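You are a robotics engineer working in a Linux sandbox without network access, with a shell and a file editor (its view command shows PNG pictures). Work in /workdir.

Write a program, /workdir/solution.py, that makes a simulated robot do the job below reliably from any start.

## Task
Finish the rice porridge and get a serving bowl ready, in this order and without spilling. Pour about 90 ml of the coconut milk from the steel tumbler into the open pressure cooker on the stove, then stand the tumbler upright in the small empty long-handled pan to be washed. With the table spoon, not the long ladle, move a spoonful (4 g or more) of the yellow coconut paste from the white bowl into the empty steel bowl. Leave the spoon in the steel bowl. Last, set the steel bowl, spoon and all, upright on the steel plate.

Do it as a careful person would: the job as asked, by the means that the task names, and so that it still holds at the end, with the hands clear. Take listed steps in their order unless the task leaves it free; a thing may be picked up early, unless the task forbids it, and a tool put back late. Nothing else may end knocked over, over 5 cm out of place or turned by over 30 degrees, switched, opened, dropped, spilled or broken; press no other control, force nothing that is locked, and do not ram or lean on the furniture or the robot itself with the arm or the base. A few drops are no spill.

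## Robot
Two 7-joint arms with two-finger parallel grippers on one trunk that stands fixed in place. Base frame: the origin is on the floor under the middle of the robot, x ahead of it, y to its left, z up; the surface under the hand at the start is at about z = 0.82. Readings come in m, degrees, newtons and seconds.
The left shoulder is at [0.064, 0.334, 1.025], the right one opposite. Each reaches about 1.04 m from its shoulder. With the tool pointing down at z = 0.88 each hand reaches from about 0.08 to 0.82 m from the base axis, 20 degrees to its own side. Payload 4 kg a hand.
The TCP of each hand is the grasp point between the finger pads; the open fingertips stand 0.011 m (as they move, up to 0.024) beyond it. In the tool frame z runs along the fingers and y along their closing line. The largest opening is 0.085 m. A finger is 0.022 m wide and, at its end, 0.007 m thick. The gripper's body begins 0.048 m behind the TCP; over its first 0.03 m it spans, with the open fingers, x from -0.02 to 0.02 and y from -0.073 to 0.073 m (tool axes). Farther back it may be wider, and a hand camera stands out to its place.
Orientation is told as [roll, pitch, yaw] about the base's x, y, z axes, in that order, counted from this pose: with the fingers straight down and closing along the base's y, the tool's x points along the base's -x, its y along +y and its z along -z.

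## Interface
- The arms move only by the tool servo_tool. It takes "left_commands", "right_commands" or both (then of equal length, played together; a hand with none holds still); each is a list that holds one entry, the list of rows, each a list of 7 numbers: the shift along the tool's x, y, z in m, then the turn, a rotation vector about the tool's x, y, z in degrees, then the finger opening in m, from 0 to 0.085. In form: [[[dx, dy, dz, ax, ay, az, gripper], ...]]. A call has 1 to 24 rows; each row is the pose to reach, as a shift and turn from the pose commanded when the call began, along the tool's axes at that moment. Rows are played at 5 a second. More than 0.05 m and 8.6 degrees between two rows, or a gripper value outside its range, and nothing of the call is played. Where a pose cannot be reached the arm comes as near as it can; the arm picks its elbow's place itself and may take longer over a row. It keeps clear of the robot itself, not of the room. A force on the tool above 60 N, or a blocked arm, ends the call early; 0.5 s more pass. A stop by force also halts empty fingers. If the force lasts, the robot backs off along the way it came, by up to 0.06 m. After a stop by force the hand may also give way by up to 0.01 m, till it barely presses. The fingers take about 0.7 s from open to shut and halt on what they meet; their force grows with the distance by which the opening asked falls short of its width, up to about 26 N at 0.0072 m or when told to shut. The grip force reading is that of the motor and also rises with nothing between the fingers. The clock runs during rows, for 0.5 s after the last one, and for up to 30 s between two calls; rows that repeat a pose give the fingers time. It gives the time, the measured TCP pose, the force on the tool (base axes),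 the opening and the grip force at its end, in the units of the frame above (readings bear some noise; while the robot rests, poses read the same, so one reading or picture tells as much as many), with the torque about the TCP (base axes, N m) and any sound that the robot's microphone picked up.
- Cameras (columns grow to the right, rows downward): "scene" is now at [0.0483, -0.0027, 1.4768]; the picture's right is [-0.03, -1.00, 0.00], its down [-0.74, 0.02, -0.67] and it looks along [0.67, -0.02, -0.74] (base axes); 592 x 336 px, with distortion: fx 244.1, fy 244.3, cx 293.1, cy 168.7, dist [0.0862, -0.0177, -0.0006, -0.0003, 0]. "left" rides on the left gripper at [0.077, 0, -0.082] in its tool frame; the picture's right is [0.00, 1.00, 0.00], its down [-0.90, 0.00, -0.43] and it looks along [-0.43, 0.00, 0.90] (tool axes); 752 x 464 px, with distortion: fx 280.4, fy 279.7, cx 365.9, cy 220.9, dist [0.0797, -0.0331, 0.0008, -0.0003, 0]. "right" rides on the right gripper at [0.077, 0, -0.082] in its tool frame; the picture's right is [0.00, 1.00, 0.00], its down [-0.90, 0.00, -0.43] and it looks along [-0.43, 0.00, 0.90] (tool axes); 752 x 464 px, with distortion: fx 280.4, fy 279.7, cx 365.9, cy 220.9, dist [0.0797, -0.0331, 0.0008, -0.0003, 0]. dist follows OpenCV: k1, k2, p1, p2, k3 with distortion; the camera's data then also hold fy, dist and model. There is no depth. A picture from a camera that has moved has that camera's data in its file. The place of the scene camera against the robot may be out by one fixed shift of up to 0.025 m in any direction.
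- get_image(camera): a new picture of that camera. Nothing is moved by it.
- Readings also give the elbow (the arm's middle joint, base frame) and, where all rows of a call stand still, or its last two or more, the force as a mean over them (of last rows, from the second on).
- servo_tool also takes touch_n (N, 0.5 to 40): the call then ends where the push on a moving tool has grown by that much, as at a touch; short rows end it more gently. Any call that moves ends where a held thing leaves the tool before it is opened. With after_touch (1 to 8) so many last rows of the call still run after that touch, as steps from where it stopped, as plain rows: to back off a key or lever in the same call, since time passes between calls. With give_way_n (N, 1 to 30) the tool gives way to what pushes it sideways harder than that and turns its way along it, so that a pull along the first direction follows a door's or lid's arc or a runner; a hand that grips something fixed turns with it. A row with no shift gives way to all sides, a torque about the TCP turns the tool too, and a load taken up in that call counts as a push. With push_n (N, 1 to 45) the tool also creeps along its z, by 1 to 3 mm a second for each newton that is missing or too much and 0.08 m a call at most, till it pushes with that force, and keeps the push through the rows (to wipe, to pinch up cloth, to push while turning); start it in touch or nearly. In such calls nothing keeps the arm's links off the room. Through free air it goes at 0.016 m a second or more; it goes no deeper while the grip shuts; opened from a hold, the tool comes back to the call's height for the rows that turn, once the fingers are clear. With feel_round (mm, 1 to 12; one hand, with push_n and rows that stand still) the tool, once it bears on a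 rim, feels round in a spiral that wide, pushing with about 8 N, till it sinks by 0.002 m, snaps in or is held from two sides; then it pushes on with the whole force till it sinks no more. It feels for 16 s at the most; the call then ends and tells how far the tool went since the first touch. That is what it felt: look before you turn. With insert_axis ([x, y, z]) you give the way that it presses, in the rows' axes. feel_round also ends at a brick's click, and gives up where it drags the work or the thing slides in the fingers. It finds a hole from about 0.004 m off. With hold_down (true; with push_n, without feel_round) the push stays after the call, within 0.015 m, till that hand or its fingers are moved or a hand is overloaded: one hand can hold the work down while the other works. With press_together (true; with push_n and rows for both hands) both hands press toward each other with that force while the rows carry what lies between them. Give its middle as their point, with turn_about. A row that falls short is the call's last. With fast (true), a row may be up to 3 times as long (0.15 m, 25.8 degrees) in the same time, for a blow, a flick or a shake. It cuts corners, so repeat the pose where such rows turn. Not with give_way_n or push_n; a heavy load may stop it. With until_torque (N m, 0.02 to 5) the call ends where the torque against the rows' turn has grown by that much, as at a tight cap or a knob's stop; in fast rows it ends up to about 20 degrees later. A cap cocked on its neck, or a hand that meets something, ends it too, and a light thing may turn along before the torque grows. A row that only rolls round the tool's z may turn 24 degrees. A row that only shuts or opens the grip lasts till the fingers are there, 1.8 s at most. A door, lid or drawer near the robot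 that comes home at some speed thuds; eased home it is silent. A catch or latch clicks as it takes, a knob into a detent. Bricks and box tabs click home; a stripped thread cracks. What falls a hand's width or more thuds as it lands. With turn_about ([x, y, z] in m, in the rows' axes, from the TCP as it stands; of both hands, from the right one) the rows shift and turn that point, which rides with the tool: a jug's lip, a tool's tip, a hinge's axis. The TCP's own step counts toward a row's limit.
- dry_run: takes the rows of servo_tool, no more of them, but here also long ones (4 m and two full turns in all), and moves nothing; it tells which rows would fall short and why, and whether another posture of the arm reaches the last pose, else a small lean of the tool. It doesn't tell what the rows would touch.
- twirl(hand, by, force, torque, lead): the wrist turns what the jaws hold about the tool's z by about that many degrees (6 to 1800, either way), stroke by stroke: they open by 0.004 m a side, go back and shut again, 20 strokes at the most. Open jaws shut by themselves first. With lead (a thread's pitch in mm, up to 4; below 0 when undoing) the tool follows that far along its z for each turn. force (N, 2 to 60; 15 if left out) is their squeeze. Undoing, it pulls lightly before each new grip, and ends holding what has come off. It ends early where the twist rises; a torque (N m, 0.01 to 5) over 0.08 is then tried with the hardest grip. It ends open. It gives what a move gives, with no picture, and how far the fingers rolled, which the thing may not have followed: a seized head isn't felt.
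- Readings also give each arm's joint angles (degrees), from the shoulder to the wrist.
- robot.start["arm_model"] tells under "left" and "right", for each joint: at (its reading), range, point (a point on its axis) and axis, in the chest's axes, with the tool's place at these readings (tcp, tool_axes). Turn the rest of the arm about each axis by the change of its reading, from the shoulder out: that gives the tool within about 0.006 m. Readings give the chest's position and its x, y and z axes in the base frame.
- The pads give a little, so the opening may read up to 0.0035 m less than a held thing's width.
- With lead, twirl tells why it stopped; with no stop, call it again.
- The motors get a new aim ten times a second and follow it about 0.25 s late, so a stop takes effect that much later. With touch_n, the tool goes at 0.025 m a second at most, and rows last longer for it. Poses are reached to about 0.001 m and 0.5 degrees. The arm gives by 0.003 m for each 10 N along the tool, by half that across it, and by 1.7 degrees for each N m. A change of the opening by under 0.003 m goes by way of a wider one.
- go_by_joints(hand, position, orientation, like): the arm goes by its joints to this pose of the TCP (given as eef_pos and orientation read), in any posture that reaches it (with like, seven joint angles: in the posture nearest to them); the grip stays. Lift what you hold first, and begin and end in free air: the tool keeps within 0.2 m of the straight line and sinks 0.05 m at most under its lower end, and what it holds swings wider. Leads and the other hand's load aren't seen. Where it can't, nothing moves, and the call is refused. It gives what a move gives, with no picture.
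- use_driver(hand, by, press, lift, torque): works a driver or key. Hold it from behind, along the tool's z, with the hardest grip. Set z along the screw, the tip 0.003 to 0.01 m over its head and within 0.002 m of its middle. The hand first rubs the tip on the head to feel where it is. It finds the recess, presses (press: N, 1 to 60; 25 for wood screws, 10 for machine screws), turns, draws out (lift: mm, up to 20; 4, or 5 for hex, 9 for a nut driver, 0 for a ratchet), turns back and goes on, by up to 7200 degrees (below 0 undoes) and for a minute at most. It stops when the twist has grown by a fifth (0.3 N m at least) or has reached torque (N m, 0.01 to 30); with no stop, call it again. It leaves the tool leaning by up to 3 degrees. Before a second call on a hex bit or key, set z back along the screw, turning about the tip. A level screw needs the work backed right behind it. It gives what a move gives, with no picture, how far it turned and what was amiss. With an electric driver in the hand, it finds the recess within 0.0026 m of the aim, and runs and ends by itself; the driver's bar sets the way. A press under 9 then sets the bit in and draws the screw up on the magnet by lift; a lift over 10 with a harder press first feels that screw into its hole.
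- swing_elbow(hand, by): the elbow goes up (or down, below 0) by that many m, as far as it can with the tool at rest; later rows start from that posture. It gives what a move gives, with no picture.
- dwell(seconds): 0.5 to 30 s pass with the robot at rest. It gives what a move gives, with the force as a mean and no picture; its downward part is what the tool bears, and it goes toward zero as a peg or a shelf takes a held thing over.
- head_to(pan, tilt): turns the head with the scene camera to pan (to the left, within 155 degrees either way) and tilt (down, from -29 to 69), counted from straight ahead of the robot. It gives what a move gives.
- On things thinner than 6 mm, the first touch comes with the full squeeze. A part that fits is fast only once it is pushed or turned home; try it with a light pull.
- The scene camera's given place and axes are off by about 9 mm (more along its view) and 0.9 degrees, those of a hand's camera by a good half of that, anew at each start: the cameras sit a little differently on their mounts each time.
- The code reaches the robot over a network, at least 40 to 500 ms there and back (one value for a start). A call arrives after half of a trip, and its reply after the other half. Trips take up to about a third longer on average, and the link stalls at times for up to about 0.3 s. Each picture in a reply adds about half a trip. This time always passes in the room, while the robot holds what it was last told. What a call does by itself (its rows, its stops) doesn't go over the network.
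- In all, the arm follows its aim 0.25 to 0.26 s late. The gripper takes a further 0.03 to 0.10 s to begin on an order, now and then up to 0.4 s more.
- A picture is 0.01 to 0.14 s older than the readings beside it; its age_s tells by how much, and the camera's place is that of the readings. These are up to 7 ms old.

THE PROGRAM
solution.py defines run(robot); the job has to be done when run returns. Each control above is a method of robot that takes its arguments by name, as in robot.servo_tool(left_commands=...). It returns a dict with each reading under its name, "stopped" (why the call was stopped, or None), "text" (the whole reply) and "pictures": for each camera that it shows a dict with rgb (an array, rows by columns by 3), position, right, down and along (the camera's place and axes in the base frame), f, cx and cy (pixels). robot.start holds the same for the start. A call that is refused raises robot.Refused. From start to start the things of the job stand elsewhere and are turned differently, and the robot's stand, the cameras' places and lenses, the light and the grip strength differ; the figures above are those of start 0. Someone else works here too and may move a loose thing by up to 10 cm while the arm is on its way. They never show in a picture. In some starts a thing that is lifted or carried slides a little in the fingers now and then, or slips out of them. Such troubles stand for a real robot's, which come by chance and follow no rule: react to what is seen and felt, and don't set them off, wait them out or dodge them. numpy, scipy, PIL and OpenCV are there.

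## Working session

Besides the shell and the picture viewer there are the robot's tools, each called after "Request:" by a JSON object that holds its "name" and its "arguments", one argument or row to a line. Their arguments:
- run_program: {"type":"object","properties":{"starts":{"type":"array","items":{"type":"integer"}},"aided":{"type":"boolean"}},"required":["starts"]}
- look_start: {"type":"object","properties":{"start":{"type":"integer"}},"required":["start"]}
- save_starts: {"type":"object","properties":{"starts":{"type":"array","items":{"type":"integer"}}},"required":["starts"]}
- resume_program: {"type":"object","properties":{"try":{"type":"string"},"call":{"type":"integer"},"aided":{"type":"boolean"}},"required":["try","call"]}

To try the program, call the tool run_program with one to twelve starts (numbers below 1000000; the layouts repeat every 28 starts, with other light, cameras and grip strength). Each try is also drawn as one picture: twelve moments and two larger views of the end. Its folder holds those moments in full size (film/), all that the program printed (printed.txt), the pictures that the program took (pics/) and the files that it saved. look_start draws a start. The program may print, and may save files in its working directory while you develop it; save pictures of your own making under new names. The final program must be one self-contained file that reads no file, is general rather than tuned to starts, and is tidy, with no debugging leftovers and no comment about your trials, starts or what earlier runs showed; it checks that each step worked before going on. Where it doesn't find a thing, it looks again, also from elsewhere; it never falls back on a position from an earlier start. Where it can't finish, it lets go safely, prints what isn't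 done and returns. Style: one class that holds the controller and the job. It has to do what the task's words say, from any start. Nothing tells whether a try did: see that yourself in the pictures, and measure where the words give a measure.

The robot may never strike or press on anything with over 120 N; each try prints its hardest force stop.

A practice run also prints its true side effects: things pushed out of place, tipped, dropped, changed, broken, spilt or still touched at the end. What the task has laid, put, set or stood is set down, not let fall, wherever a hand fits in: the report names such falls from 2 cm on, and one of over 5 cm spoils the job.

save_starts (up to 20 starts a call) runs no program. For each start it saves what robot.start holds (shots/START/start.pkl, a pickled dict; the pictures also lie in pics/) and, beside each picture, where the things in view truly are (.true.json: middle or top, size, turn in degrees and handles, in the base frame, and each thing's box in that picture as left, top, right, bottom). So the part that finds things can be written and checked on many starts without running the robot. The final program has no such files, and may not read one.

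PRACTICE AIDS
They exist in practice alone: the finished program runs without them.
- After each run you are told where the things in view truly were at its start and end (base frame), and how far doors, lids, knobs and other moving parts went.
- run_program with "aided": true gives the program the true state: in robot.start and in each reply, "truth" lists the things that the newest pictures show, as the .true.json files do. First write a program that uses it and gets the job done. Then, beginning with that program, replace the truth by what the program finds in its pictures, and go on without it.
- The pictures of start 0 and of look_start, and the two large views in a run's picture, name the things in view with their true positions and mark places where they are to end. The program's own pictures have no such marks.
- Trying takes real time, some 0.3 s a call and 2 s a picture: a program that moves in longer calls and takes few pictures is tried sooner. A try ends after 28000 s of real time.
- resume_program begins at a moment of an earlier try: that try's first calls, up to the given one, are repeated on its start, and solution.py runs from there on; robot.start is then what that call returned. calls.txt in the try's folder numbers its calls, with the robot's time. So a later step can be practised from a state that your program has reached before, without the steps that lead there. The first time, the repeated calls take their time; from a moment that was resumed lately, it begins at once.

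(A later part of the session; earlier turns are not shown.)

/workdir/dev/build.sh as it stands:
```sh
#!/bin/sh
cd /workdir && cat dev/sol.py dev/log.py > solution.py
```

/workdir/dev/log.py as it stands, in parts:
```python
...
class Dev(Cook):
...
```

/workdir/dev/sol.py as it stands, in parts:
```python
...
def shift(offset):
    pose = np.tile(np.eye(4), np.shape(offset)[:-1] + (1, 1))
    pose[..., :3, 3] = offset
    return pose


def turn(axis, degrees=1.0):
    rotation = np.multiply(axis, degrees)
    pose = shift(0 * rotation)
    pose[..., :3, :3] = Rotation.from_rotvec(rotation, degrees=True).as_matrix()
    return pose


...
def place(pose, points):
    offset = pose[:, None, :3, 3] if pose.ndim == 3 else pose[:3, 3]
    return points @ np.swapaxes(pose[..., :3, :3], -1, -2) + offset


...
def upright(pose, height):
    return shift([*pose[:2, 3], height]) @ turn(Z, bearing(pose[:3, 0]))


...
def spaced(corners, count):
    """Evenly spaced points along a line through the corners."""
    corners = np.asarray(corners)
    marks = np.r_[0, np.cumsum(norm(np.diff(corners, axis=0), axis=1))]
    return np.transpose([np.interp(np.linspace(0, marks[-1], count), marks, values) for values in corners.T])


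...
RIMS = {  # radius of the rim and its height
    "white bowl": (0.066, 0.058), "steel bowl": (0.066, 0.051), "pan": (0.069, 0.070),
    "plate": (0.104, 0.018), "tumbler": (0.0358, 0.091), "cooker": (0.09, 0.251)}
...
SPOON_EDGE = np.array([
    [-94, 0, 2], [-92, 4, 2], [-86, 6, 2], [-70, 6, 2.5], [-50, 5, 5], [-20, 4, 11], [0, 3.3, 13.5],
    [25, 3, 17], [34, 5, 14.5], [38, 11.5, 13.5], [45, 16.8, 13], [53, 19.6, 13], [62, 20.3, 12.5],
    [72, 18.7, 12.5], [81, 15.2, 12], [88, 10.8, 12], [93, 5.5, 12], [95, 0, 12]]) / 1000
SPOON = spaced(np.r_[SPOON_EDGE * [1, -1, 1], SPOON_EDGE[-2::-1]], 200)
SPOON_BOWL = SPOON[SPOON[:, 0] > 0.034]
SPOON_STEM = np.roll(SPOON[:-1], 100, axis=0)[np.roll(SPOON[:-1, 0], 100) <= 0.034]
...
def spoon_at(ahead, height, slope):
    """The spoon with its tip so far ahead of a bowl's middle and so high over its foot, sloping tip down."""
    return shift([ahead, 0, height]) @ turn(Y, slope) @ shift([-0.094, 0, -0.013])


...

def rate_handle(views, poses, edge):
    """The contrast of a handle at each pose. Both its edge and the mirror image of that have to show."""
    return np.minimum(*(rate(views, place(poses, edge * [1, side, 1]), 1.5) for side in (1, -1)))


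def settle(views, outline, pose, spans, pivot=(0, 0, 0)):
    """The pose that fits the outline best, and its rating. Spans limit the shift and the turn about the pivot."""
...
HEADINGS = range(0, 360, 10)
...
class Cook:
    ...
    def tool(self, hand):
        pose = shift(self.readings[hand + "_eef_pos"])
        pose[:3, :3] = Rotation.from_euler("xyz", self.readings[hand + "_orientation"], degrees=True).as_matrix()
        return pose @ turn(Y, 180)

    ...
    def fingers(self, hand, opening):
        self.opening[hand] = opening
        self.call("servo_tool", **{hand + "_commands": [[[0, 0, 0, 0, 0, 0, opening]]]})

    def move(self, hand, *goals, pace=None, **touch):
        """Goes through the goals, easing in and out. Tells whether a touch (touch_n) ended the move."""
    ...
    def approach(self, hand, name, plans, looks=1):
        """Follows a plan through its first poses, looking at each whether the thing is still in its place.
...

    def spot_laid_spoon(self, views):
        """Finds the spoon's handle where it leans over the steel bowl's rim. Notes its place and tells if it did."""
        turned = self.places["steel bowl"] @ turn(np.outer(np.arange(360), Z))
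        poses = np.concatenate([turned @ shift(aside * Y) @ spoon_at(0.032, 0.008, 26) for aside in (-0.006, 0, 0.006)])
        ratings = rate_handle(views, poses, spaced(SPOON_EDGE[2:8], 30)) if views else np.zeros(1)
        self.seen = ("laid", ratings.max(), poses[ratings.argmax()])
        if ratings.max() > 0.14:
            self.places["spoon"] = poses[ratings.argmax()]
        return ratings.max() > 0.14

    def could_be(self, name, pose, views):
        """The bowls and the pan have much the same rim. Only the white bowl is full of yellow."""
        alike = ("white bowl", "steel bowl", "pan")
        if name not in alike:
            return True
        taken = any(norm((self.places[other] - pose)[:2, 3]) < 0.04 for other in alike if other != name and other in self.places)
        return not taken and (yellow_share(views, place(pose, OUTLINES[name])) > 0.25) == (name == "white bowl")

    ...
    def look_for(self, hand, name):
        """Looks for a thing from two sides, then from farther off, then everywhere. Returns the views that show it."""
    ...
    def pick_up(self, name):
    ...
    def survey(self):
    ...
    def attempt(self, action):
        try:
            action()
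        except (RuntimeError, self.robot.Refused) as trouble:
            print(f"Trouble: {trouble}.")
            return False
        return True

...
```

Request:
{"name": "run_program", "arguments": {
  "starts": [16,17,18,19,28,29,30,31,32,33,34,35],
  "aided": true
}}

```text
start 16: the program ran to its end; ended at 259 s after 123 calls; force stops 0; side effects: paste spoon was dropped, not set down; picture: runs/015_start16/film.png
truly, at the start (base frame, m): tumbler of coconut milk middle [0.629, -0.083, 0.866], turned -116.0 degrees; pressure cooker middle [0.893, -0.042, 1.003], turned -90.0 degrees; milk pan middle [0.619, -0.522, 0.869], turned -125.0 degrees; spoon middle [0.387, 0.114, 0.829], turned 86.0 degrees; white bowl of coconut paste middle [0.59, 0.05, 0.85], turned -90.0 degrees; steel bowl middle [0.52, 0.442, 0.845], turned 166.0 degrees; steel plate top [0.403, -0.158, 0.821], turned 89.0 degrees; steel plate middle [0.403, -0.158, 0.83], turned 89.0 degrees
truly, at the end (base frame, m): tumbler of coconut milk middle [0.666, -0.461, 0.871], turned 79.0 degrees; pressure cooker middle [0.893, -0.042, 1.003], turned -90.0 degrees; milk pan middle [0.619, -0.521, 0.869], turned -125.0 degrees; spoon middle [0.52, 0.043, 0.88], turned 21.0 degrees; white bowl of coconut paste middle [0.59, 0.05, 0.85], turned -90.0 degrees; steel bowl middle [0.52, 0.442, 0.845], turned 166.0 degrees; steel plate top [0.403, -0.158, 0.821], turned 89.0 degrees; ladle middle [0.418, -0.727, 0.825], turned -89.0 degrees; top left drawer unit drawer middle [0.564, 0.687, 0.708], slid to 0.0 (shut 0.0, open 0.475); onion middle [0.53, -0.98, 0.859], turned -90.0 degrees; right burner knob middle [0.766, -0.391, 0.873], turned to 0.0 degrees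 (shut 0.0, open 180.0)
truly, parts that move: top left drawer unit drawer slides from 0 (shut) to 475 (open) mm: 0 at the start, 0 to 0 on the way, 0 at the end; right burner knob turns from 0 (shut) to 180 (open) degrees: 0 at the start, 0 to 0 on the way, 0 at the end; lighter button slides from 0 (shut) to 14 (open) mm: -0 at the start, -0 to -0 on the way, -0 at the end; left burner knob turns from 0 (shut) to 180 (open) degrees: 0 at the start, 0 to 0 on the way, 0 at the end; left pot cupboard door turns from 0 (shut) to 108 (open) degrees: 0 at the start, 0 to 0 on the way, 0 at the end; right pot cupboard door turns from 0 (shut) to 108 (open) degrees: 0 at the start, 0 to 0 on the way, 0 at the end
Poured 89 ml of coconut milk.
Trouble: the spoon has slipped out of the fingers.
Trouble: the spoon has slipped out of the fingers.
Trouble: there is no free way for the left hand.
Trouble: there is no free way for the left hand.
Not done: move a spoonful of paste into the steel bowl; leave the spoon in the steel bowl; set the steel bowl on the plate.

start 17: the program ran to its end; ended at 318 s after 147 calls; force stops 0; side effects: none; picture: runs/015_start17/film.png
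truly, at the start (base frame, m): tumbler of coconut milk middle [0.696, -0.041, 0.866], turned 66.0 degrees; pressure cooker middle [0.893, 0.008, 1.003], turned -90.0 degrees; milk pan middle [0.665, -0.329, 0.869], turned -96.0 degrees; spoon middle [0.411, 0.373, 0.829], turned -105.0 degrees; white bowl of coconut paste middle [0.575, 0.114, 0.85], turned -175.0 degrees; steel bowl middle [0.586, 0.303, 0.845], turned -177.0 degrees; steel plate top [0.403, -0.096, 0.821], turned -87.0 degrees; steel plate middle [0.403, -0.096, 0.83], turned -87.0 degrees; ladle middle [0.418, -0.677, 0.825], turned -89.0 degrees
truly, at the end (base frame, m): tumbler of coconut milk middle [0.675, -0.254, 0.871], turned 17.0 degrees; pressure cooker middle [0.893, 0.008, 1.003], turned -90.0 degrees; milk pan middle [0.665, -0.329, 0.869], turned -96.0 degrees; spoon middle [0.454, -0.084, 0.869], turned -166.0 degrees; white bowl of coconut paste middle [0.575, 0.114, 0.85], turned -175.0 degrees; steel bowl middle [0.403, -0.095, 0.849], turned 106.0 degrees; steel plate top [0.403, -0.096, 0.821], turned -87.0 degrees; ladle middle [0.418, -0.677, 0.825], turned -89.0 degrees; onion middle [0.53, -0.93, 0.859], turned -90.0 degrees; top left drawer unit drawer middle [0.564, 0.737, 0.708], slid to 0.0 (shut 0.0, open 0.475); garlic bulb middle [0.56, -1.0, 0.846], turned -50.0 degrees
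truly, parts that move: top left drawer unit drawer slides from 0 (shut) to 475 (open) mm: 0 at the start, 0 to 0 on the way, 0 at the end; left burner knob turns from 0 (shut) to 180 (open) degrees: 0 at the start, 0 to 0 on the way, 0 at the end; right burner knob turns from 0 (shut) to 180 (open) degrees: 0 at the start, 0 to 0 on the way, 0 at the end; lighter button slides from 0 (shut) to 14 (open) mm: -0 at the start, -0 to -0 on the way, -0 at the end; left pot cupboard door turns from 0 (shut) to 108 (open) degrees: 0 at the start, 0 to 0 on the way, 0 at the end; second left drawer unit drawer slides from 0 (shut) to 475 (open) mm: 0 at the start, 0 to 0 on the way, 0 at the end; right pot cupboard door turns from 0 (shut) to 108 (open) degrees: 0 at the start, 0 to 0 on the way, 0 at the end
Poured 94 ml of coconut milk.
Moved about 11 g of coconut paste.
The job is done.

start 18: the program ran to its end; ended at 334 s after 148 calls; force stops 0; side effects: none; picture: runs/015_start18/film.png
truly, at the start (base frame, m): tumbler of coconut milk middle [0.464, 0.041, 0.866], turned -8.0 degrees; pressure cooker middle [0.843, 0.008, 1.003], turned -90.0 degrees; milk pan middle [0.587, -0.355, 0.869], turned -90.0 degrees; spoon middle [0.369, 0.032, 0.829], turned -96.0 degrees; white bowl of coconut paste middle [0.512, 0.216, 0.85], turned 163.0 degrees; steel bowl middle [0.347, 0.406, 0.845], turned -119.0 degrees; steel plate top [0.374, -0.23, 0.821], turned -96.0 degrees; steel plate middle [0.374, -0.23, 0.83], turned -96.0 degrees; ladle middle [0.368, -0.677, 0.825], turned -89.0 degrees; right burner knob middle [0.716, -0.341, 0.873], turned to 0.0 degrees (shut 0.0, open 180.0)
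truly, at the end (base frame, m): tumbler of coconut milk middle [0.588, -0.276, 0.871], turned -155.0 degrees; pressure cooker middle [0.843, 0.008, 1.003], turned -90.0 degrees; milk pan middle [0.587, -0.355, 0.869], turned -90.0 degrees; spoon middle [0.323, -0.213, 0.87], turned -19.0 degrees; white bowl of coconut paste middle [0.512, 0.216, 0.85], turned 163.0 degrees; steel bowl middle [0.373, -0.232, 0.849], turned -57.0 degrees; steel plate top [0.374, -0.23, 0.821], turned -96.0 degrees; ladle middle [0.368, -0.677, 0.825], turned -89.0 degrees; onion middle [0.48, -0.93, 0.859], turned -90.0 degrees; top left drawer unit drawer middle [0.514, 0.737, 0.708], slid to 0.0 (shut 0.0, open 0.475); right burner knob middle [0.716, -0.341, 0.873], turned to 0.0 degrees (shut 0.0, open 180.0); garlic bulb middle [0.51, -1.0, 0.846], turned -50.0 degrees
truly, parts that move: right burner knob turns from 0 (shut) to 180 (open) degrees: 0 at the start, 0 to 0 on the way, 0 at the end; top left drawer unit drawer slides from 0 (shut) to 475 (open) mm: 0 at the start, 0 to 0 on the way, 0 at the end; left burner knob turns from 0 (shut) to 180 (open) degrees: 0 at the start, 0 to 0 on the way, 0 at the end; lighter button slides from 0 (shut) to 14 (open) mm: -0 at the start, -0 to -0 on the way, -0 at the end; right pot cupboard door turns from 0 (shut) to 108 (open) degrees: 0 at the start, 0 to 0 on the way, 0 at the end; left pot cupboard door turns from 0 (shut) to 108 (open) degrees: 0 at the start, 0 to 0 on the way, 0 at the end; second left drawer unit drawer slides from 0 (shut) to 475 (open) mm: 0 at the start, 0 to 0 on the way, 0 at the end
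Poured 92 ml of coconut milk.
Moved about 14 g of coconut paste.
The job is done.

start 19: the program ran to its end; ended at 323 s after 150 calls; force stops 0; side effects: none; picture: runs/015_start19/film.png
truly, at the start (base frame, m): tumbler of coconut milk middle [0.6, -0.079, 0.866], turned 73.0 degrees; pressure cooker middle [0.843, 0.008, 1.003], turned -90.0 degrees; milk pan middle [0.587, -0.355, 0.869], turned -90.0 degrees; spoon middle [0.352, 0.09, 0.829], turned 126.0 degrees; white bowl of coconut paste middle [0.523, 0.076, 0.85], turned 112.0 degrees; steel bowl middle [0.433, 0.433, 0.845], turned -164.0 degrees; steel plate top [0.4, -0.14, 0.821], turned -90.0 degrees; steel plate middle [0.4, -0.14, 0.83], turned -90.0 degrees; ladle middle [0.368, -0.677, 0.825], turned -89.0 degrees; right burner knob middle [0.716, -0.341, 0.873], turned to 0.0 degrees (shut 0.0, open 180.0)
truly, at the end (base frame, m): tumbler of coconut milk middle [0.593, -0.279, 0.871], turned -66.0 degrees; pressure cooker middle [0.843, 0.008, 1.003], turned -90.0 degrees; milk pan middle [0.587, -0.355, 0.869], turned -90.0 degrees; spoon middle [0.383, -0.092, 0.869], turned -73.0 degrees; white bowl of coconut paste middle [0.523, 0.076, 0.85], turned 112.0 degrees; steel bowl middle [0.399, -0.142, 0.849], turned 35.0 degrees; steel plate top [0.4, -0.14, 0.821], turned -90.0 degrees; ladle middle [0.368, -0.677, 0.825], turned -89.0 degrees; onion middle [0.48, -0.93, 0.859], turned -90.0 degrees; top left drawer unit drawer middle [0.514, 0.737, 0.708], slid to 0.0 (shut 0.0, open 0.475); right burner knob middle [0.716, -0.341, 0.873], turned to 0.0 degrees (shut 0.0, open 180.0); garlic bulb middle [0.51, -1.0, 0.846], turned -50.0 degrees
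truly, parts that move: right burner knob turns from 0 (shut) to 180 (open) degrees: 0 at the start, 0 to 0 on the way, 0 at the end; top left drawer unit drawer slides from 0 (shut) to 475 (open) mm: 0 at the start, 0 to 0 on the way, 0 at the end; left burner knob turns from 0 (shut) to 180 (open) degrees: 0 at the start, 0 to 0 on the way, 0 at the end; lighter button slides from 0 (shut) to 14 (open) mm: -0 at the start, -0 to -0 on the way, -0 at the end; right pot cupboard door turns from 0 (shut) to 108 (open) degrees: 0 at the start, 0 to 0 on the way, 0 at the end; left pot cupboard door turns from 0 (shut) to 108 (open) degrees: 0 at the start, 0 to 0 on the way, 0 at the end; second left drawer unit drawer slides from 0 (shut) to 475 (open) mm: 0 at the start, 0 to 0 on the way, 0 at the end; left store cupboard door turns from 0 (shut) to 108 (open) degrees: 0 at the start, 0 to 0 on the way, 0 at the end
Poured 90 ml of coconut milk.
Moved about 15 g of coconut paste.
The job is done.

start 28: the program ran to its end; ended at 339 s after 148 calls; force stops 0; side effects: none; picture: runs/015_start28/film.png
truly, at the start (base frame, m): tumbler of coconut milk middle [0.566, -0.1, 0.866], turned -60.0 degrees; pressure cooker middle [0.793, 0.058, 1.003], turned -90.0 degrees; milk pan middle [0.504, -0.397, 0.869], turned -68.0 degrees; spoon middle [0.293, 0.108, 0.829], turned 42.0 degrees; white bowl of coconut paste middle [0.475, 0.13, 0.85], turned -83.0 degrees; steel bowl middle [0.391, 0.43, 0.845], turned -174.0 degrees; steel plate top [0.35, -0.09, 0.821], turned -90.0 degrees; ladle middle [0.318, -0.627, 0.825], turned -89.0 degrees; right burner knob middle [0.666, -0.291, 0.873], turned to 0.0 degrees (shut 0.0, open 180.0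); steel plate middle [0.35, -0.09, 0.83], turned -90.0 degrees
truly, at the end (base frame, m): tumbler of coconut milk middle [0.476, -0.326, 0.871], turned 166.0 degrees; pressure cooker middle [0.793, 0.058, 1.003], turned -90.0 degrees; milk pan middle [0.504, -0.397, 0.869], turned -68.0 degrees; spoon middle [0.34, -0.039, 0.869], turned -84.0 degrees; white bowl of coconut paste middle [0.475, 0.13, 0.85], turned -83.0 degrees; steel bowl middle [0.345, -0.092, 0.849], turned 12.0 degrees; steel plate top [0.35, -0.09, 0.821], turned -90.0 degrees; ladle middle [0.318, -0.627, 0.825], turned -89.0 degrees; onion middle [0.43, -0.88, 0.859], turned -90.0 degrees; pestle middle [0.855, -0.781, 0.914], turned -64.0 degrees; garlic bulb middle [0.46, -0.95, 0.846], turned -50.0 degrees; top left drawer unit drawer middle [0.464, 0.787, 0.708], slid to 0.0 (shut 0.0, open 0.475); ginger root middle [0.36, -0.94, 0.834], turned -10.0 degrees; cooker lid middle [0.818, 0.482, 0.845], turned -152.0 degrees; gas cock middle [0.908, -0.61, 0.889], turned to 90.0 degrees (shut 0.0, open 90.0)
truly, parts that move: right burner knob turns from 0 (shut) to 180 (open) degrees: 0 at the start, 0 to 0 on the way, 0 at the end; top left drawer unit drawer slides from 0 (shut) to 475 (open) mm: 0 at the start, 0 to 0 on the way, 0 at the end; gas cock turns from 0 (shut) to 90 (open) degrees: 90 at the start, 90 to 90 on the way, 90 at the end; left burner knob turns from 0 (shut) to 180 (open) degrees: 0 at the start, 0 to 0 on the way, 0 at the end; lighter button slides from 0 (shut) to 14 (open) mm: -0 at the start, -0 to -0 on the way, -0 at the end; right pot cupboard door turns from 0 (shut) to 108 (open) degrees: 0 at the start, 0 to 0 on the way, 0 at the end
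Poured 89 ml of coconut milk.
Moved about 11 g of coconut paste.
The job is done.

start 29: the program ran to its end; ended at 346 s after 164 calls; force stops 0; side effects: none; picture: runs/015_start29/film.png
truly, at the start (base frame, m): tumbler of coconut milk middle [0.702, -0.104, 0.866], turned -86.0 degrees; pressure cooker middle [0.893, 0.008, 1.003], turned -90.0 degrees; milk pan middle [0.608, -0.36, 0.869], turned -172.0 degrees; spoon middle [0.384, 0.145, 0.829], turned -47.0 degrees; white bowl of coconut paste middle [0.578, 0.122, 0.85], turned 79.0 degrees; steel bowl middle [0.391, 0.352, 0.845], turned 86.0 degrees; steel plate top [0.461, -0.09, 0.821], turned 82.0 degrees; steel plate middle [0.461, -0.09, 0.83], turned 82.0 degrees; ladle middle [0.418, -0.677, 0.825], turned -89.0 degrees
truly, at the end (base frame, m): tumbler of coconut milk middle [0.683, -0.354, 0.872], turned -160.0 degrees; pressure cooker middle [0.893, 0.008, 1.003], turned -90.0 degrees; milk pan middle [0.608, -0.36, 0.869], turned -172.0 degrees; spoon middle [0.42, -0.056, 0.87], turned -37.0 degrees; white bowl of coconut paste middle [0.578, 0.122, 0.85], turned 79.0 degrees; steel bowl middle [0.462, -0.09, 0.849], turned 145.0 degrees; steel plate top [0.461, -0.09, 0.821], turned 82.0 degrees; ladle middle [0.418, -0.677, 0.825], turned -89.0 degrees; onion middle [0.53, -0.93, 0.859], turned -90.0 degrees; top left drawer unit drawer middle [0.564, 0.737, 0.708], slid to 0.0 (shut 0.0, open 0.475); garlic bulb middle [0.56, -1.0, 0.846], turned -50.0 degrees
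truly, parts that move: top left drawer unit drawer slides from 0 (shut) to 475 (open) mm: 0 at the start, 0 to 0 on the way, 0 at the end; left burner knob turns from 0 (shut) to 180 (open) degrees: 0 at the start, 0 to 0 on the way, -0 at the end; right burner knob turns from 0 (shut) to 180 (open) degrees: 0 at the start, 0 to 0 on the way, 0 at the end; lighter button slides from 0 (shut) to 14 (open) mm: -0 at the start, -0 to -0 on the way, -0 at the end; left pot cupboard door turns from 0 (shut) to 108 (open) degrees: 0 at the start, 0 to 0 on the way, 0 at the end; right pot cupboard door turns from 0 (shut) to 108 (open) degrees: 0 at the start, 0 to 0 on the way, 0 at the end
Poured 95 ml of coconut milk.
Moved about 10 g of coconut paste.
The job is done.

start 30: the program ran to its end; ended at 364 s after 148 calls; force stops 0; side effects: none; picture: runs/015_start30/film.png
truly, at the start (base frame, m): tumbler of coconut milk middle [0.593, -0.064, 0.866], turned 6.0 degrees; pressure cooker middle [0.893, 0.008, 1.003], turned -90.0 degrees; milk pan middle [0.637, -0.355, 0.869], turned -90.0 degrees; spoon middle [0.411, 0.099, 0.829], turned -79.0 degrees; white bowl of coconut paste middle [0.561, 0.056, 0.85], turned 90.0 degrees; steel bowl middle [0.592, 0.439, 0.845], turned 35.0 degrees; steel plate top [0.435, -0.199, 0.821], turned 89.0 degrees; steel plate middle [0.435, -0.199, 0.83], turned 89.0 degrees; ladle middle [0.418, -0.677, 0.825], turned -89.0 degrees
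truly, at the end (base frame, m): tumbler of coconut milk middle [0.643, -0.281, 0.871], turned -124.0 degrees; pressure cooker middle [0.893, 0.008, 1.003], turned -90.0 degrees; milk pan middle [0.637, -0.355, 0.869], turned -90.0 degrees; spoon middle [0.48, -0.173, 0.87], turned -151.0 degrees; white bowl of coconut paste middle [0.561, 0.056, 0.85], turned 90.0 degrees; steel bowl middle [0.433, -0.198, 0.849], turned -45.0 degrees; steel plate top [0.435, -0.199, 0.821], turned 88.0 degrees; ladle middle [0.418, -0.677, 0.825], turned -89.0 degrees; onion middle [0.53, -0.93, 0.859], turned -90.0 degrees; top left drawer unit drawer middle [0.564, 0.737, 0.708], slid to 0.0 (shut 0.0, open 0.475); garlic bulb middle [0.56, -1.0, 0.846], turned -50.0 degrees
truly, parts that move: top left drawer unit drawer slides from 0 (shut) to 475 (open) mm: 0 at the start, 0 to 0 on the way, 0 at the end; left burner knob turns from 0 (shut) to 180 (open) degrees: 0 at the start, 0 to 0 on the way, 0 at the end; right burner knob turns from 0 (shut) to 180 (open) degrees: 0 at the start, 0 to 0 on the way, 0 at the end; lighter button slides from 0 (shut) to 14 (open) mm: -0 at the start, -0 to -0 on the way, -0 at the end; left pot cupboard door turns from 0 (shut) to 108 (open) degrees: 0 at the start, 0 to 0 on the way, 0 at the end; right pot cupboard door turns from 0 (shut) to 108 (open) degrees: 0 at the start, 0 to 0 on the way, 0 at the end; second left drawer unit drawer slides from 0 (shut) to 475 (open) mm: 0 at the start, 0 to 0 on the way, 0 at the end
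Poured 94 ml of coconut milk.
Moved about 6 g of coconut paste.
The job is done.

start 31: the program ran to its end; ended at 310 s after 148 calls; force stops 0; side effects: none; picture: runs/015_start31/film.png
truly, at the start (base frame, m): tumbler of coconut milk middle [0.61, -0.04, 0.866], turned -177.0 degrees; pressure cooker middle [0.893, 0.058, 1.003], turned -90.0 degrees; milk pan middle [0.626, -0.441, 0.869], turned -97.0 degrees; spoon middle [0.414, 0.123, 0.829], turned -34.0 degrees; white bowl of coconut paste middle [0.59, 0.15, 0.85], turned -90.0 degrees; steel bowl middle [0.551, 0.421, 0.845], turned -144.0 degrees; steel plate top [0.415, -0.128, 0.821], turned -88.0 degrees; steel plate middle [0.415, -0.128, 0.83], turned -88.0 degrees; ladle middle [0.418, -0.627, 0.825], turned -89.0 degrees
truly, at the end (base frame, m): tumbler of coconut milk middle [0.637, -0.366, 0.871], turned 46.0 degrees; pressure cooker middle [0.893, 0.058, 1.003], turned -90.0 degrees; milk pan middle [0.626, -0.441, 0.869], turned -97.0 degrees; spoon middle [0.466, -0.116, 0.869], turned -163.0 degrees; white bowl of coconut paste middle [0.59, 0.15, 0.85], turned -90.0 degrees; steel bowl middle [0.416, -0.128, 0.849], turned 139.0 degrees; steel plate top [0.415, -0.128, 0.821], turned -88.0 degrees; ladle middle [0.418, -0.627, 0.825], turned -89.0 degrees; onion middle [0.53, -0.88, 0.859], turned -90.0 degrees; garlic bulb middle [0.56, -0.95, 0.846], turned -50.0 degrees; ginger root middle [0.46, -0.94, 0.834], turned -10.0 degrees; top left drawer unit drawer middle [0.564, 0.787, 0.708], slid to 0.0 (shut 0.0, open 0.475)
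truly, parts that move: top left drawer unit drawer slides from 0 (shut) to 475 (open) mm: 0 at the start, 0 to 0 on the way, 0 at the end; left burner knob turns from 0 (shut) to 180 (open) degrees: 0 at the start, 0 to 0 on the way, 0 at the end; right burner knob turns from 0 (shut) to 180 (open) degrees: 0 at the start, 0 to 0 on the way, 0 at the end; lighter button slides from 0 (shut) to 14 (open) mm: -0 at the start, -0 to -0 on the way, -0 at the end; right pot cupboard door turns from 0 (shut) to 108 (open) degrees: 0 at the start, 0 to 0 on the way, 0 at the end; left pot cupboard door turns from 0 (shut) to 108 (open) degrees: 0 at the start, 0 to 0 on the way, 0 at the end; second left drawer unit drawer slides from 0 (shut) to 475 (open) mm: 0 at the start, 0 to 0 on the way, 0 at the end
Poured 93 ml of coconut milk.
Moved about 11 g of coconut paste.
The job is done.

start 32: the program ran to its end; ended at 317 s after 149 calls; force stops 0; side effects: none; picture: runs/015_start32/film.png
truly, at the start (base frame, m): tumbler of coconut milk middle [0.65, -0.034, 0.866], turned 116.0 degrees; pressure cooker middle [0.843, 0.058, 1.003], turned -90.0 degrees; milk pan middle [0.445, -0.362, 0.869], turned -176.0 degrees; spoon middle [0.336, 0.264, 0.829], turned 87.0 degrees; white bowl of coconut paste middle [0.542, 0.133, 0.85], turned -137.0 degrees; steel bowl middle [0.451, 0.522, 0.845], turned 158.0 degrees; steel plate top [0.4, -0.09, 0.821], turned -90.0 degrees; ladle middle [0.368, -0.627, 0.825], turned -89.0 degrees; steel plate middle [0.4, -0.09, 0.83], turned -90.0 degrees; right burner knob middle [0.716, -0.291, 0.873], turned to 0.0 degrees (shut 0.0, open 180.0)
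truly, at the end (base frame, m): tumbler of coconut milk middle [0.52, -0.359, 0.871], turned 21.0 degrees; pressure cooker middle [0.843, 0.058, 1.003], turned -90.0 degrees; milk pan middle [0.445, -0.362, 0.869], turned -176.0 degrees; spoon middle [0.359, -0.066, 0.869], turned -31.0 degrees; white bowl of coconut paste middle [0.542, 0.133, 0.85], turned -137.0 degrees; steel bowl middle [0.403, -0.092, 0.849], turned 4.0 degrees; steel plate top [0.4, -0.09, 0.821], turned -90.0 degrees; ladle middle [0.368, -0.627, 0.825], turned -89.0 degrees; onion middle [0.48, -0.88, 0.859], turned -90.0 degrees; garlic bulb middle [0.51, -0.95, 0.846], turned -50.0 degrees; ginger root middle [0.41, -0.94, 0.834], turned -10.0 degrees; top left drawer unit drawer middle [0.514, 0.787, 0.708], slid to 0.0 (shut 0.0, open 0.475)
truly, parts that move: right burner knob turns from 0 (shut) to 180 (open) degrees: 0 at the start, 0 to 0 on the way, 0 at the end; top left drawer unit drawer slides from 0 (shut) to 475 (open) mm: 0 at the start, 0 to 0 on the way, 0 at the end; left burner knob turns from 0 (shut) to 180 (open) degrees: 0 at the start, 0 to 0 on the way, 0 at the end; lighter button slides from 0 (shut) to 14 (open) mm: -0 at the start, -0 to -0 on the way, -0 at the end; left pot cupboard door turns from 0 (shut) to 108 (open) degrees: 0 at the start, 0 to 0 on the way, 0 at the end; right pot cupboard door turns from 0 (shut) to 108 (open) degrees: 0 at the start, 0 to 0 on the way, 0 at the end; second left drawer unit drawer slides from 0 (shut) to 475 (open) mm: 0 at the start, 0 to 0 on the way, 0 at the end
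Poured 93 ml of coconut milk.
Moved about 9 g of coconut paste.
The job is done.

start 33: the program ran to its end; ended at 309 s after 149 calls; force stops 0; side effects: none; picture: runs/015_start33/film.png
truly, at the start (base frame, m): tumbler of coconut milk middle [0.703, -0.044, 0.866], turned 103.0 degrees; pressure cooker middle [0.893, 0.008, 1.003], turned -90.0 degrees; milk pan middle [0.625, -0.553, 0.869], turned -73.0 degrees; spoon middle [0.398, 0.228, 0.829], turned 110.0 degrees; white bowl of coconut paste middle [0.591, 0.112, 0.85], turned 3.0 degrees; steel bowl middle [0.555, 0.305, 0.845], turned -175.0 degrees; steel plate top [0.517, -0.1, 0.821], turned 75.0 degrees; steel plate middle [0.517, -0.1, 0.83], turned 75.0 degrees; ladle middle [0.418, -0.677, 0.825], turned -89.0 degrees
truly, at the end (base frame, m): tumbler of coconut milk middle [0.608, -0.479, 0.871], turned 40.0 degrees; pressure cooker middle [0.893, 0.008, 1.003], turned -90.0 degrees; milk pan middle [0.625, -0.553, 0.869], turned -73.0 degrees; spoon middle [0.546, -0.065, 0.868], turned -135.0 degrees; white bowl of coconut paste middle [0.591, 0.112, 0.85], turned 3.0 degrees; steel bowl middle [0.513, -0.098, 0.849], turned 11.0 degrees; steel plate top [0.517, -0.1, 0.821], turned 75.0 degrees; ladle middle [0.418, -0.677, 0.825], turned -89.0 degrees; onion middle [0.53, -0.93, 0.859], turned -90.0 degrees; top left drawer unit drawer middle [0.564, 0.737, 0.708], slid to 0.0 (shut 0.0, open 0.475); garlic bulb middle [0.56, -1.0, 0.846], turned -50.0 degrees
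truly, parts that move: top left drawer unit drawer slides from 0 (shut) to 475 (open) mm: 0 at the start, 0 to 0 on the way, 0 at the end; left burner knob turns from 0 (shut) to 180 (open) degrees: 0 at the start, 0 to 0 on the way, 0 at the end; right burner knob turns from 0 (shut) to 180 (open) degrees: 0 at the start, 0 to 0 on the way, 0 at the end; lighter button slides from 0 (shut) to 14 (open) mm: -0 at the start, -0 to -0 on the way, -0 at the end; left pot cupboard door turns from 0 (shut) to 108 (open) degrees: 0 at the start, 0 to 0 on the way, 0 at the end; right pot cupboard door turns from 0 (shut) to 108 (open) degrees: 0 at the start, 0 to 0 on the way, 0 at the end
Poured 96 ml of coconut milk.
Moved about 9 g of coconut paste.
The job is done.

start 34: the program ran to its end; ended at 328 s after 150 calls; force stops 0; side effects: none; picture: runs/015_start34/film.png
truly, at the start (base frame, m): tumbler of coconut milk middle [0.669, -0.017, 0.866], turned 88.0 degrees; pressure cooker middle [0.893, 0.008, 1.003], turned -90.0 degrees; milk pan middle [0.661, -0.359, 0.869], turned -85.0 degrees; spoon middle [0.376, 0.294, 0.829], turned 92.0 degrees; white bowl of coconut paste middle [0.451, 0.072, 0.85], turned -176.0 degrees; steel bowl middle [0.505, 0.459, 0.845], turned -122.0 degrees; steel plate top [0.415, -0.181, 0.821], turned 9.0 degrees; steel plate middle [0.415, -0.181, 0.83], turned 9.0 degrees; ladle middle [0.418, -0.677, 0.825], turned -89.0 degrees
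truly, at the end (base frame, m): tumbler of coconut milk middle [0.661, -0.283, 0.871], turned -29.0 degrees; pressure cooker middle [0.893, 0.008, 1.003], turned -90.0 degrees; milk pan middle [0.661, -0.359, 0.869], turned -85.0 degrees; spoon middle [0.367, -0.206, 0.869], turned 25.0 degrees; white bowl of coconut paste middle [0.451, 0.072, 0.85], turned -176.0 degrees; steel bowl middle [0.415, -0.184, 0.849], turned 143.0 degrees; steel plate top [0.415, -0.181, 0.821], turned 9.0 degrees; ladle middle [0.418, -0.677, 0.825], turned -89.0 degrees; onion middle [0.53, -0.93, 0.859], turned -90.0 degrees; top left drawer unit drawer middle [0.564, 0.737, 0.708], slid to 0.0 (shut 0.0, open 0.475); garlic bulb middle [0.56, -1.0, 0.846], turned -50.0 degrees
truly, parts that move: top left drawer unit drawer slides from 0 (shut) to 475 (open) mm: 0 at the start, 0 to 0 on the way, 0 at the end; left burner knob turns from 0 (shut) to 180 (open) degrees: 0 at the start, 0 to 0 on the way, 0 at the end; right burner knob turns from 0 (shut) to 180 (open) degrees: 0 at the start, 0 to 0 on the way, 0 at the end; lighter button slides from 0 (shut) to 14 (open) mm: -0 at the start, -0 to -0 on the way, -0 at the end; left pot cupboard door turns from 0 (shut) to 108 (open) degrees: 0 at the start, 0 to 0 on the way, 0 at the end; right pot cupboard door turns from 0 (shut) to 108 (open) degrees: 0 at the start, 0 to 0 on the way, 0 at the end; second left drawer unit drawer slides from 0 (shut) to 475 (open) mm: 0 at the start, 0 to 0 on the way, 0 at the end
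Poured 95 ml of coconut milk.
Moved about 16 g of coconut paste.
The job is done.

start 35: the program ran to its end; ended at 377 s after 188 calls; force stops 0; side effects: spilled 5 ml or g; something was spilt; picture: runs/015_start35/film.png
truly, at the start (base frame, m): tumbler of coconut milk middle [0.659, -0.253, 0.866], turned -115.0 degrees; pressure cooker middle [0.843, -0.042, 1.003], turned -90.0 degrees; milk pan middle [0.559, -0.494, 0.869], turned -54.0 degrees; spoon middle [0.319, 0.033, 0.829], turned 70.0 degrees; white bowl of coconut paste middle [0.539, 0.037, 0.85], turned -10.0 degrees; steel bowl middle [0.437, 0.252, 0.845], turned 52.0 degrees; steel plate top [0.4, -0.19, 0.821], turned -90.0 degrees; steel plate middle [0.4, -0.19, 0.83], turned -90.0 degrees; right burner knob middle [0.716, -0.391, 0.873], turned to 0.0 degrees (shut 0.0, open 180.0)
truly, at the end (base frame, m): tumbler of coconut milk middle [0.515, -0.431, 0.871], turned 164.0 degrees; pressure cooker middle [0.843, -0.042, 1.003], turned -90.0 degrees; milk pan middle [0.559, -0.494, 0.869], turned -54.0 degrees; spoon middle [0.442, -0.158, 0.87], turned -140.0 degrees; white bowl of coconut paste middle [0.539, 0.037, 0.85], turned -10.0 degrees; steel bowl middle [0.399, -0.192, 0.849], turned 33.0 degrees; steel plate top [0.4, -0.19, 0.821], turned -90.0 degrees; ladle middle [0.368, -0.727, 0.825], turned -89.0 degrees; right burner knob middle [0.716, -0.391, 0.873], turned to 0.0 degrees (shut 0.0, open 180.0); top left drawer unit drawer middle [0.514, 0.687, 0.708], slid to 0.0 (shut 0.0, open 0.475); onion middle [0.48, -0.98, 0.859], turned -90.0 degrees
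truly, parts that move: right burner knob turns from 0 (shut) to 180 (open) degrees: 0 at the start, 0 to 0 on the way, 0 at the end; top left drawer unit drawer slides from 0 (shut) to 475 (open) mm: 0 at the start, 0 to 0 on the way, 0 at the end; left burner knob turns from 0 (shut) to 180 (open) degrees: 0 at the start, 0 to 0 on the way, 0 at the end; lighter button slides from 0 (shut) to 14 (open) mm: -0 at the start, -0 to -0 on the way, -0 at the end; right pot cupboard door turns from 0 (shut) to 108 (open) degrees: 0 at the start, 0 to 0 on the way, 0 at the end; left pot cupboard door turns from 0 (shut) to 108 (open) degrees: 0 at the start, 0 to 0 on the way, 0 at the end
Trouble: the tumbler has slipped out of the fingers.
Poured 93 ml of coconut milk.
Trouble: the spoon has slipped out of the fingers.
Moved about 5 g of coconut paste.
The job is done.
```

```bash
cd /workdir && sed -n '/move_paste/,$p' runs/015_start16/log.txt | sed -E 's/ +/ /g; s/\[\(0.*//' | cut -c1-170 | head -50; echo ======; sed -n '/pour_milk/,/leave_spoon/p' runs/015_start35/log.txt | sed -E 's/ +/ /g; s/\[\(0.*//' | grep -v 'go way' | cut -c1-150
```

```text
180 == move_paste call 73
181 go way near 0.0
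186 at spoon heading 87 pitch 36 near 0.0 [65.6, 36.7, 20.1, 77.0, 13.6, 93.6, -135.6]
187 pic 17 left call 78
 spot spoon 1 0.015 True 0.68 [0.388 0.115] 86 err [1.26 1.091] yaw 86
191 pic 18 left call 81
 spot spoon 1 0.015 True 0.63 [0.388 0.116] 86 err [0.955 1.644] yaw 86
195 stop stopped in row 6 (left hand): the force on the tool changed by as much [[0.3845, 0.074, 0.846], [-0.2, -0.1, 1.4], 0.0241]
201 pic 19 left call 88
 grip spoon [-1.535 -0.567 0.907] [ 0. -1.5 -0. ] w 0.0099 err [ 1.277 -0.667 0.381] tilt 0/2
201 go way near 0.0
205 stop stopped in row 8 (left hand): the held thing left the tool; the comman [[0.3896, 0.0734, 0.9812], [-0.5, 0.0, 0.0], 0.0002]
205 TROUBLE the spoon has slipped out of the fingers call 90 
205 == back_off call 90
206 == move_paste call 91
207 go way near 0.0
209 at spoon heading 82 pitch 36 near 0.0 [66.9, 36.1, 20.6, 77.9, 15.2, 91.7, -132.0]
210 pic 20 left call 96
 spot spoon 1 0.015 True 0.73 [0.397 0.109] 81 err [2.552 0.91 ] yaw 82
214 pic 21 left call 99
 spot spoon 1 0.015 True 0.69 [0.396 0.11 ] 81 err [2.435 1.975] yaw 82
220 stop stopped in row 6 (left hand): the force on the tool changed by as much [[0.3888, 0.0691, 0.8543], [-0.1, -0.4, 1.6], 0.0]
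225 stop stopped in row 6 (left hand): the force on the tool changed by as much [[0.3908, 0.07, 0.8457], [-0.2, -0.1, 0.7], 0.024]
230 pic 22 left call 111
 grip spoon [-1.625 -0.917 -0. ] [0. 0. 0.] w 0.0102 err [ 0.676 0.492 -0.991] tilt 4/0
230 go way near 0.0
239 stop stopped in row 14 (left hand): the held thing left the tool; the comma [[0.5123, 0.0494, 0.9599], [0.2, -0.6, -0.2], 0.0001]
239 TROUBLE the spoon has slipped out of the fingers call 114 
239 == back_off call 114
240 == move_paste call 115
242 TROUBLE there is no free way for the left hand call 116 
242 == back_off call 116
242 == move_paste call 116
242 TROUBLE there is no free way for the left hand call 117 
242 == back_off call 117
242 == let_go call 117
242 go way near 0.0
247 at None heading -60 pitch 20 near 0.0 [-62.7, 24.7, -59.6, 76.7, 2.9, 81.8, 66.9]
251 go way near 0.0
254 at None heading -90 pitch 20 near 0.0 [28.1, 19.2, 38.8, 76.3, 8.0, 85.4, -81.8]
======
65 == pour_milk call 28
94 at tumbler heading -20 pitch 53 near 0.1 [14.3, 24.1, -31.5, 124.5, 93.1, 55.9, -134.9]
95 pic 8 right call 33
 spot tumbler 1 0.015 True 0.76 [ 0.659 -0.255] 0 err [-0.29 -1.54] yaw -115
98 pic 9 right call 36
 spot tumbler 1 0.015 True 0.79 [ 0.659 -0.254] 0 err [-0.49 -1.36] yaw -115
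107 pic 10 right call 41
 grip tumbler [-0.416 -1.7 -1.5 ] [-0. -0.116 -0. ] w 0.0655 milk 151.2 err [-0.835 -0.966 -0.858] tilt 0/0
109 pic 11 right call 43
 grip tumbler [-0.873 -0.075 0.004] [-0. 0.549 0. ] w 0.0655 milk 151.2 err [-1.166 -0.791 -1.757] tilt 0/0
114 stop stopped in row 10 (right hand): the held thing left the tool; the comm [[0.6662, -0.2462, 1.0673], [-1.1, -0.4, 0.9], 0.0001]
114 TROUBLE the tumbler has slipped out of the fingers call 45 
114 == back_off call 45
114 == pour_milk call 46
118 at tumbler heading -16 pitch 53 near 0.4 [13.2, 22.4, -29.2, 126.3, 97.9, 50.7, -134.4]
119 pic 12 right call 51
 spot tumbler 1 0.015 True 0.48 [ 0.687 -0.231] 0 err [-1.392 -1.845] yaw -127
122 pic 13 right call 54
 spot tumbler 1 0.015 True 0.67 [ 0.688 -0.231] 0 err [ 0.068 -1.505] yaw -127
131 pic 14 right call 59
 grip tumbler [-0.553 -2.75 -0.75 ] [ 0. 0.159 -0. ] w 0.0657 milk 144.7 err [-1.459 -1.257 -0.707] tilt 0/0
133 pic 15 right call 61
 grip tumbler [-0.215 -0.05 0.126] [-0. 0.261 -0. ] w 0.0657 milk 144.7 err [-1.461 -1.305 -0.581] tilt 0/0
156 at None heading 16 pitch 53 near 0.7 [-2.2, 29.6, -29.4, 71.6, 29.8, 30.4, -19.2]
157 pic 16 right call 66
 grip tumbler [-0.226 0.675 -0.374] [-0. 0.268 0. ] w 0.0657 milk 142.3 err [-0.815 -1.153 -0.445] tilt 0/0
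 spot cooker 1 0.015 True 0.61 [ 0.894 -0.051] 156 err [-6.96 0.44] yaw -90
178 pic 17 right call 73
 grip tumbler [ 0.619 -0.275 0.255] [ 0. -0.578 -0. ] w 0.0657 milk 52.1 err [-1.209 -1.261 -1.19 ] tilt 1/0
178 == stand_tumbler call 73
185 at pan heading -61 pitch 53 near 0.1 [40.8, 27.5, 15.5, 104.0, 55.0, 61.7, -121.0]
186 pic 18 right call 77
 grip tumbler [ 0.5 0.3 -0.607] [0. 1.134 0. ] w 0.0651 milk 52.1 err [-0.898 0.641 -0.916] tilt 2/1
 spot pan 1 0.015 True 0.59 [ 0.516 -0.431] -51 err [-1.863 -0.552] yaw -54
195 stop stopped in row 9 (right hand): the force on the tool changed by as muc [[0.5151, -0.4279, 0.8917], [0.1, -0.4, 0.0], 0.0651]
200 pic 19 right call 84
203 pic 20 right call 87
 spot tumbler 2 0.015 True 0.58 [ 0.514 -0.431] 0 err [-0.95 -0.493] yaw 164
 spot pan 2 0.015 True 0.66 [ 0.517 -0.431] -53 err [-1.073 -0.322] yaw -54
206 at None heading -90 pitch 20 near 0.0 [16.9, 17.6, 22.0, 76.1, 13.4, 85.9, -86.4]
211 == move_paste call 90
217 at spoon heading 71 pitch 20 near 0.0 [45.2, 29.9, -30.0, 83.7, 25.9, 87.7, -149.4]
218 pic 21 left call 95
 spot spoon 1 0.015 True 0.66 [0.321 0.033] 71 err [ 1.953 -0.156] yaw 70
222 pic 22 left call 98
 spot spoon 1 0.015 True 0.62 [0.321 0.033] 71 err [1.973 0.35 ] yaw 70
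227 stop stopped in row 6 (left hand): the force on the tool changed by as much [[0.3066, -0.0049, 0.8461], [0.3, 0.2, 0.9], 0.0238]
232 pic 23 left call 105
232 TROUBLE the spoon has slipped out of the fingers call 105 
232 == back_off call 105
235 == move_paste call 107
238 at spoon heading 70 pitch 28 near 0.0 [51.7, 34.2, -26.8, 79.4, 29.4, 94.5, -152.1]
239 pic 24 left call 112
 spot spoon 1 0.015 True 0.64 [0.321 0.02 ] 70 err [ 1.768 -1.123] yaw 70
243 pic 25 left call 115
 spot spoon 1 0.015 True 0.66 [0.32 0.02] 71 err [ 1.118 -1.189] yaw 70
249 stop stopped in row 7 (left hand): the force on the tool changed by as much [[0.3056, -0.02, 0.8535], [0.4, 0.6, 1.1], 0.0001]
254 stop stopped in row 7 (left hand): the force on the tool changed by as much [[0.3063, -0.0192, 0.8461], [0.0, 0.1, 0.0], 0.0239]
260 pic 26 left call 127
 grip spoon [ 0.727 0.05 -0.313] [-0. 0.5 0. ] w 0.0104 err [0.234 0.489 0.529] tilt 2/1
266 at white bowl heading -0 pitch 28 near 0.0 [24.7, 24.7, -33.7, 108.4, 54.4, 46.4, -91.7]
268 pic 27 left call 131
 grip spoon [-1.416 -2.7 2.281] [-0. -3.5 -0. ] w 0.0104 err [-1.602 -2.898 2.331] tilt 2/4
 spot white bowl 1 0.015 True 0.80 [0.539 0.036] 0 err [-0.31 -1.5 ] yaw -10
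296 at steel bowl heading -120 pitch 25 near 0.0 [-49.2, 62.1, -85.3, 87.4, 37.2, 84.9, 85.7]
297 pic 28 left call 140
 grip spoon [4.536 1.467 0.604] [ 0. -1. 0.] w 0.0104 err [-2.109 -1.937 -0.056] tilt 3/1
 spot steel bowl 1 0.015 True 0.78 [0.436 0.252] 0 err [-0.86 -0.03] yaw 52
311 pic 29 left call 145
 grip spoon [-4.56 -0.117 -0.421] [-0. 0.625 -0. ] w 0.0104 err [-1.7 -0.846 0.561] tilt 3/1
 paste 5.2
311 == leave_spoon call 145
```

```bash
cd /workdir && ls runs/015_start16 runs/015_start16/film | head -40; python3 -c "
from PIL import Image
print(Image.open('runs/015_start16/film.png').size)"
```

```text
runs/015_start16:
calls.txt
film
film.png
log.txt
pics
pics.pkl
printed.txt
solution.py

runs/015_start16/film:
00_0s.png
01_18s.png
02_41s.png
03_55s.png
04_94s.png
05_108s.png
06_134s.png
07_152s.png
08_180s.png
09_200s.png
10_239s.png
11_259s.png
(1280, 1000)
```

View /workdir/runs/015_start16/film.png

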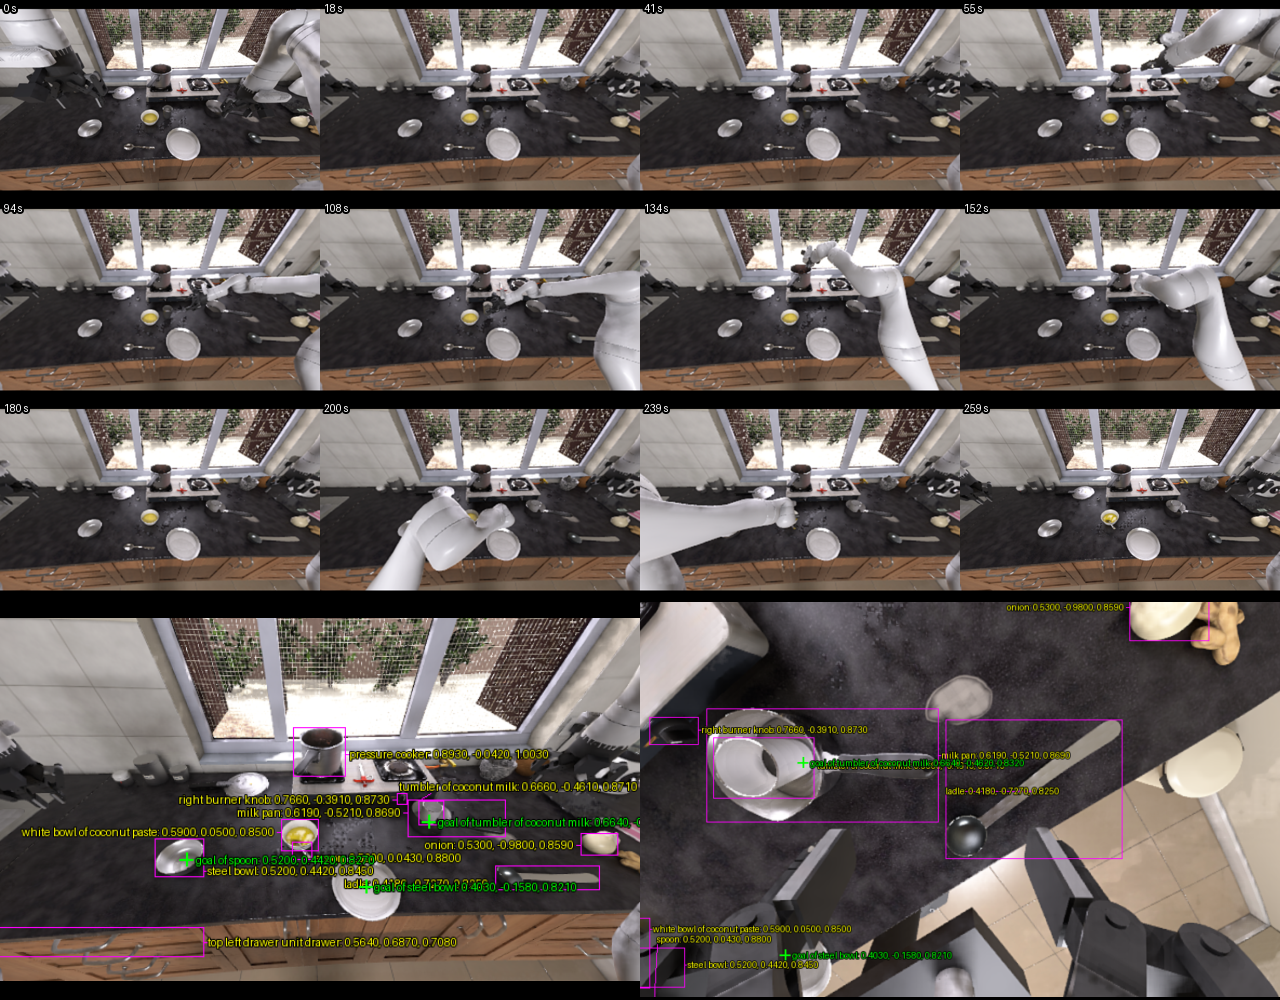

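```bash
cd /workdir && cp dev/sol.py dev/sol_v2.py && python3 - <<'E'
s=open('dev/sol.py').read()
def rep(a,b):
    global s
    assert s.count(a)==1,(s.count(a),a)
    s=s.replace(a,b)
def between(a,b,new):
    global s
    i=s.index(a); j=s.index(b,i); s=s[:i]+new+s[j:]
between('    def spot_laid_spoon','    def could_be','''    def spot_leaning_spoon(self, bowl, views):
        """Finds the spoon by its handle, where that leans over a bowl's rim. Notes its place and tells if it did."""
        radius, height = RIMS[bowl]
        on_rim = self.places[bowl] @ turn(np.outer(np.arange(0, 360, 2.5), Z)) @ shift([-radius, 0, height])
        leans = [turn(Z, skew) @ turn(Y, slope) @ shift([0.012, 0, -0.0105]) for skew in range(-36, 37, 3) for slope in (12, 19, 26, 33)]
        poses = (on_rim[:, None] @ np.array(leans)).reshape(-1, 4, 4)
        found = [settle(views, SPOON, pose, [0.022, 0.003, 0.004, 0, 5, 3], (-0.012, 0, 0.012))
                 for pose in poses[np.argsort(-rate_handle(views, poses, SPOON_HANDLE, 2.5))[:3]]]
        pose = max(found, key=lambda fit: fit[1])[0]
        rating = rate_handle(views, pose[None], SPOON_HANDLE)[0]
        self.seen = ("laid", rating, pose)
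        if rating > 0.14:
            self.places["spoon"] = pose
        return rating > 0.14

'''+s[s.index('    def spot_laid_spoon'):s.index('    def could_be')])
rep('''def rate_handle(views, poses, edge):''','''def rate_handle(views, poses, edge, gap=1.5):''')
rep('''place(poses, edge * [1, side, 1]), 1.5)''','''place(poses, edge * [1, side, 1]), gap)''')
rep('''SPOON_BOWL = ''','''SPOON_HANDLE = spaced(SPOON_EDGE[2:8], 30)
SPOON_BOWL = ''')
open('dev/sol.py','w').write(s)
E
cat > dev/drop.py <<'E'

# ---- experiment: lets the spoon go over the white bowl and photographs how it lies
def run(robot):
    c=Dev(robot); rng=np.random.default_rng(int(robot.start['left_joint angles'][0]*10))
    try:
        c.survey(); h='left'
        for n in range(4):
            c.pick_up('spoon') if n==0 else None
            path=c.approach(h,'white bowl',[turn(Z,a)@[spoon_at(rng.uniform(0.03,0.06),0.1,0)] for a in HEADINGS])
            c.move(h,path[0]@shift([0,rng.uniform(-0.02,0.02),0]))
            P=c.tool(h)@c.held['spoon']; c.held={}; c.fingers(h,0.04); c.places['spoon']=upright(P,c.counter)
            c.move(h,shift(0.06*Z)@c.tool(h))
            c.attempt(lambda:c.look_for(h,'spoon'))
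            break
    finally: pickle.dump(_P,open('pics.pkl','wb'))
E
cat dev/sol.py dev/log.py dev/drop.py > solution.py
```

```text
(no output)
```

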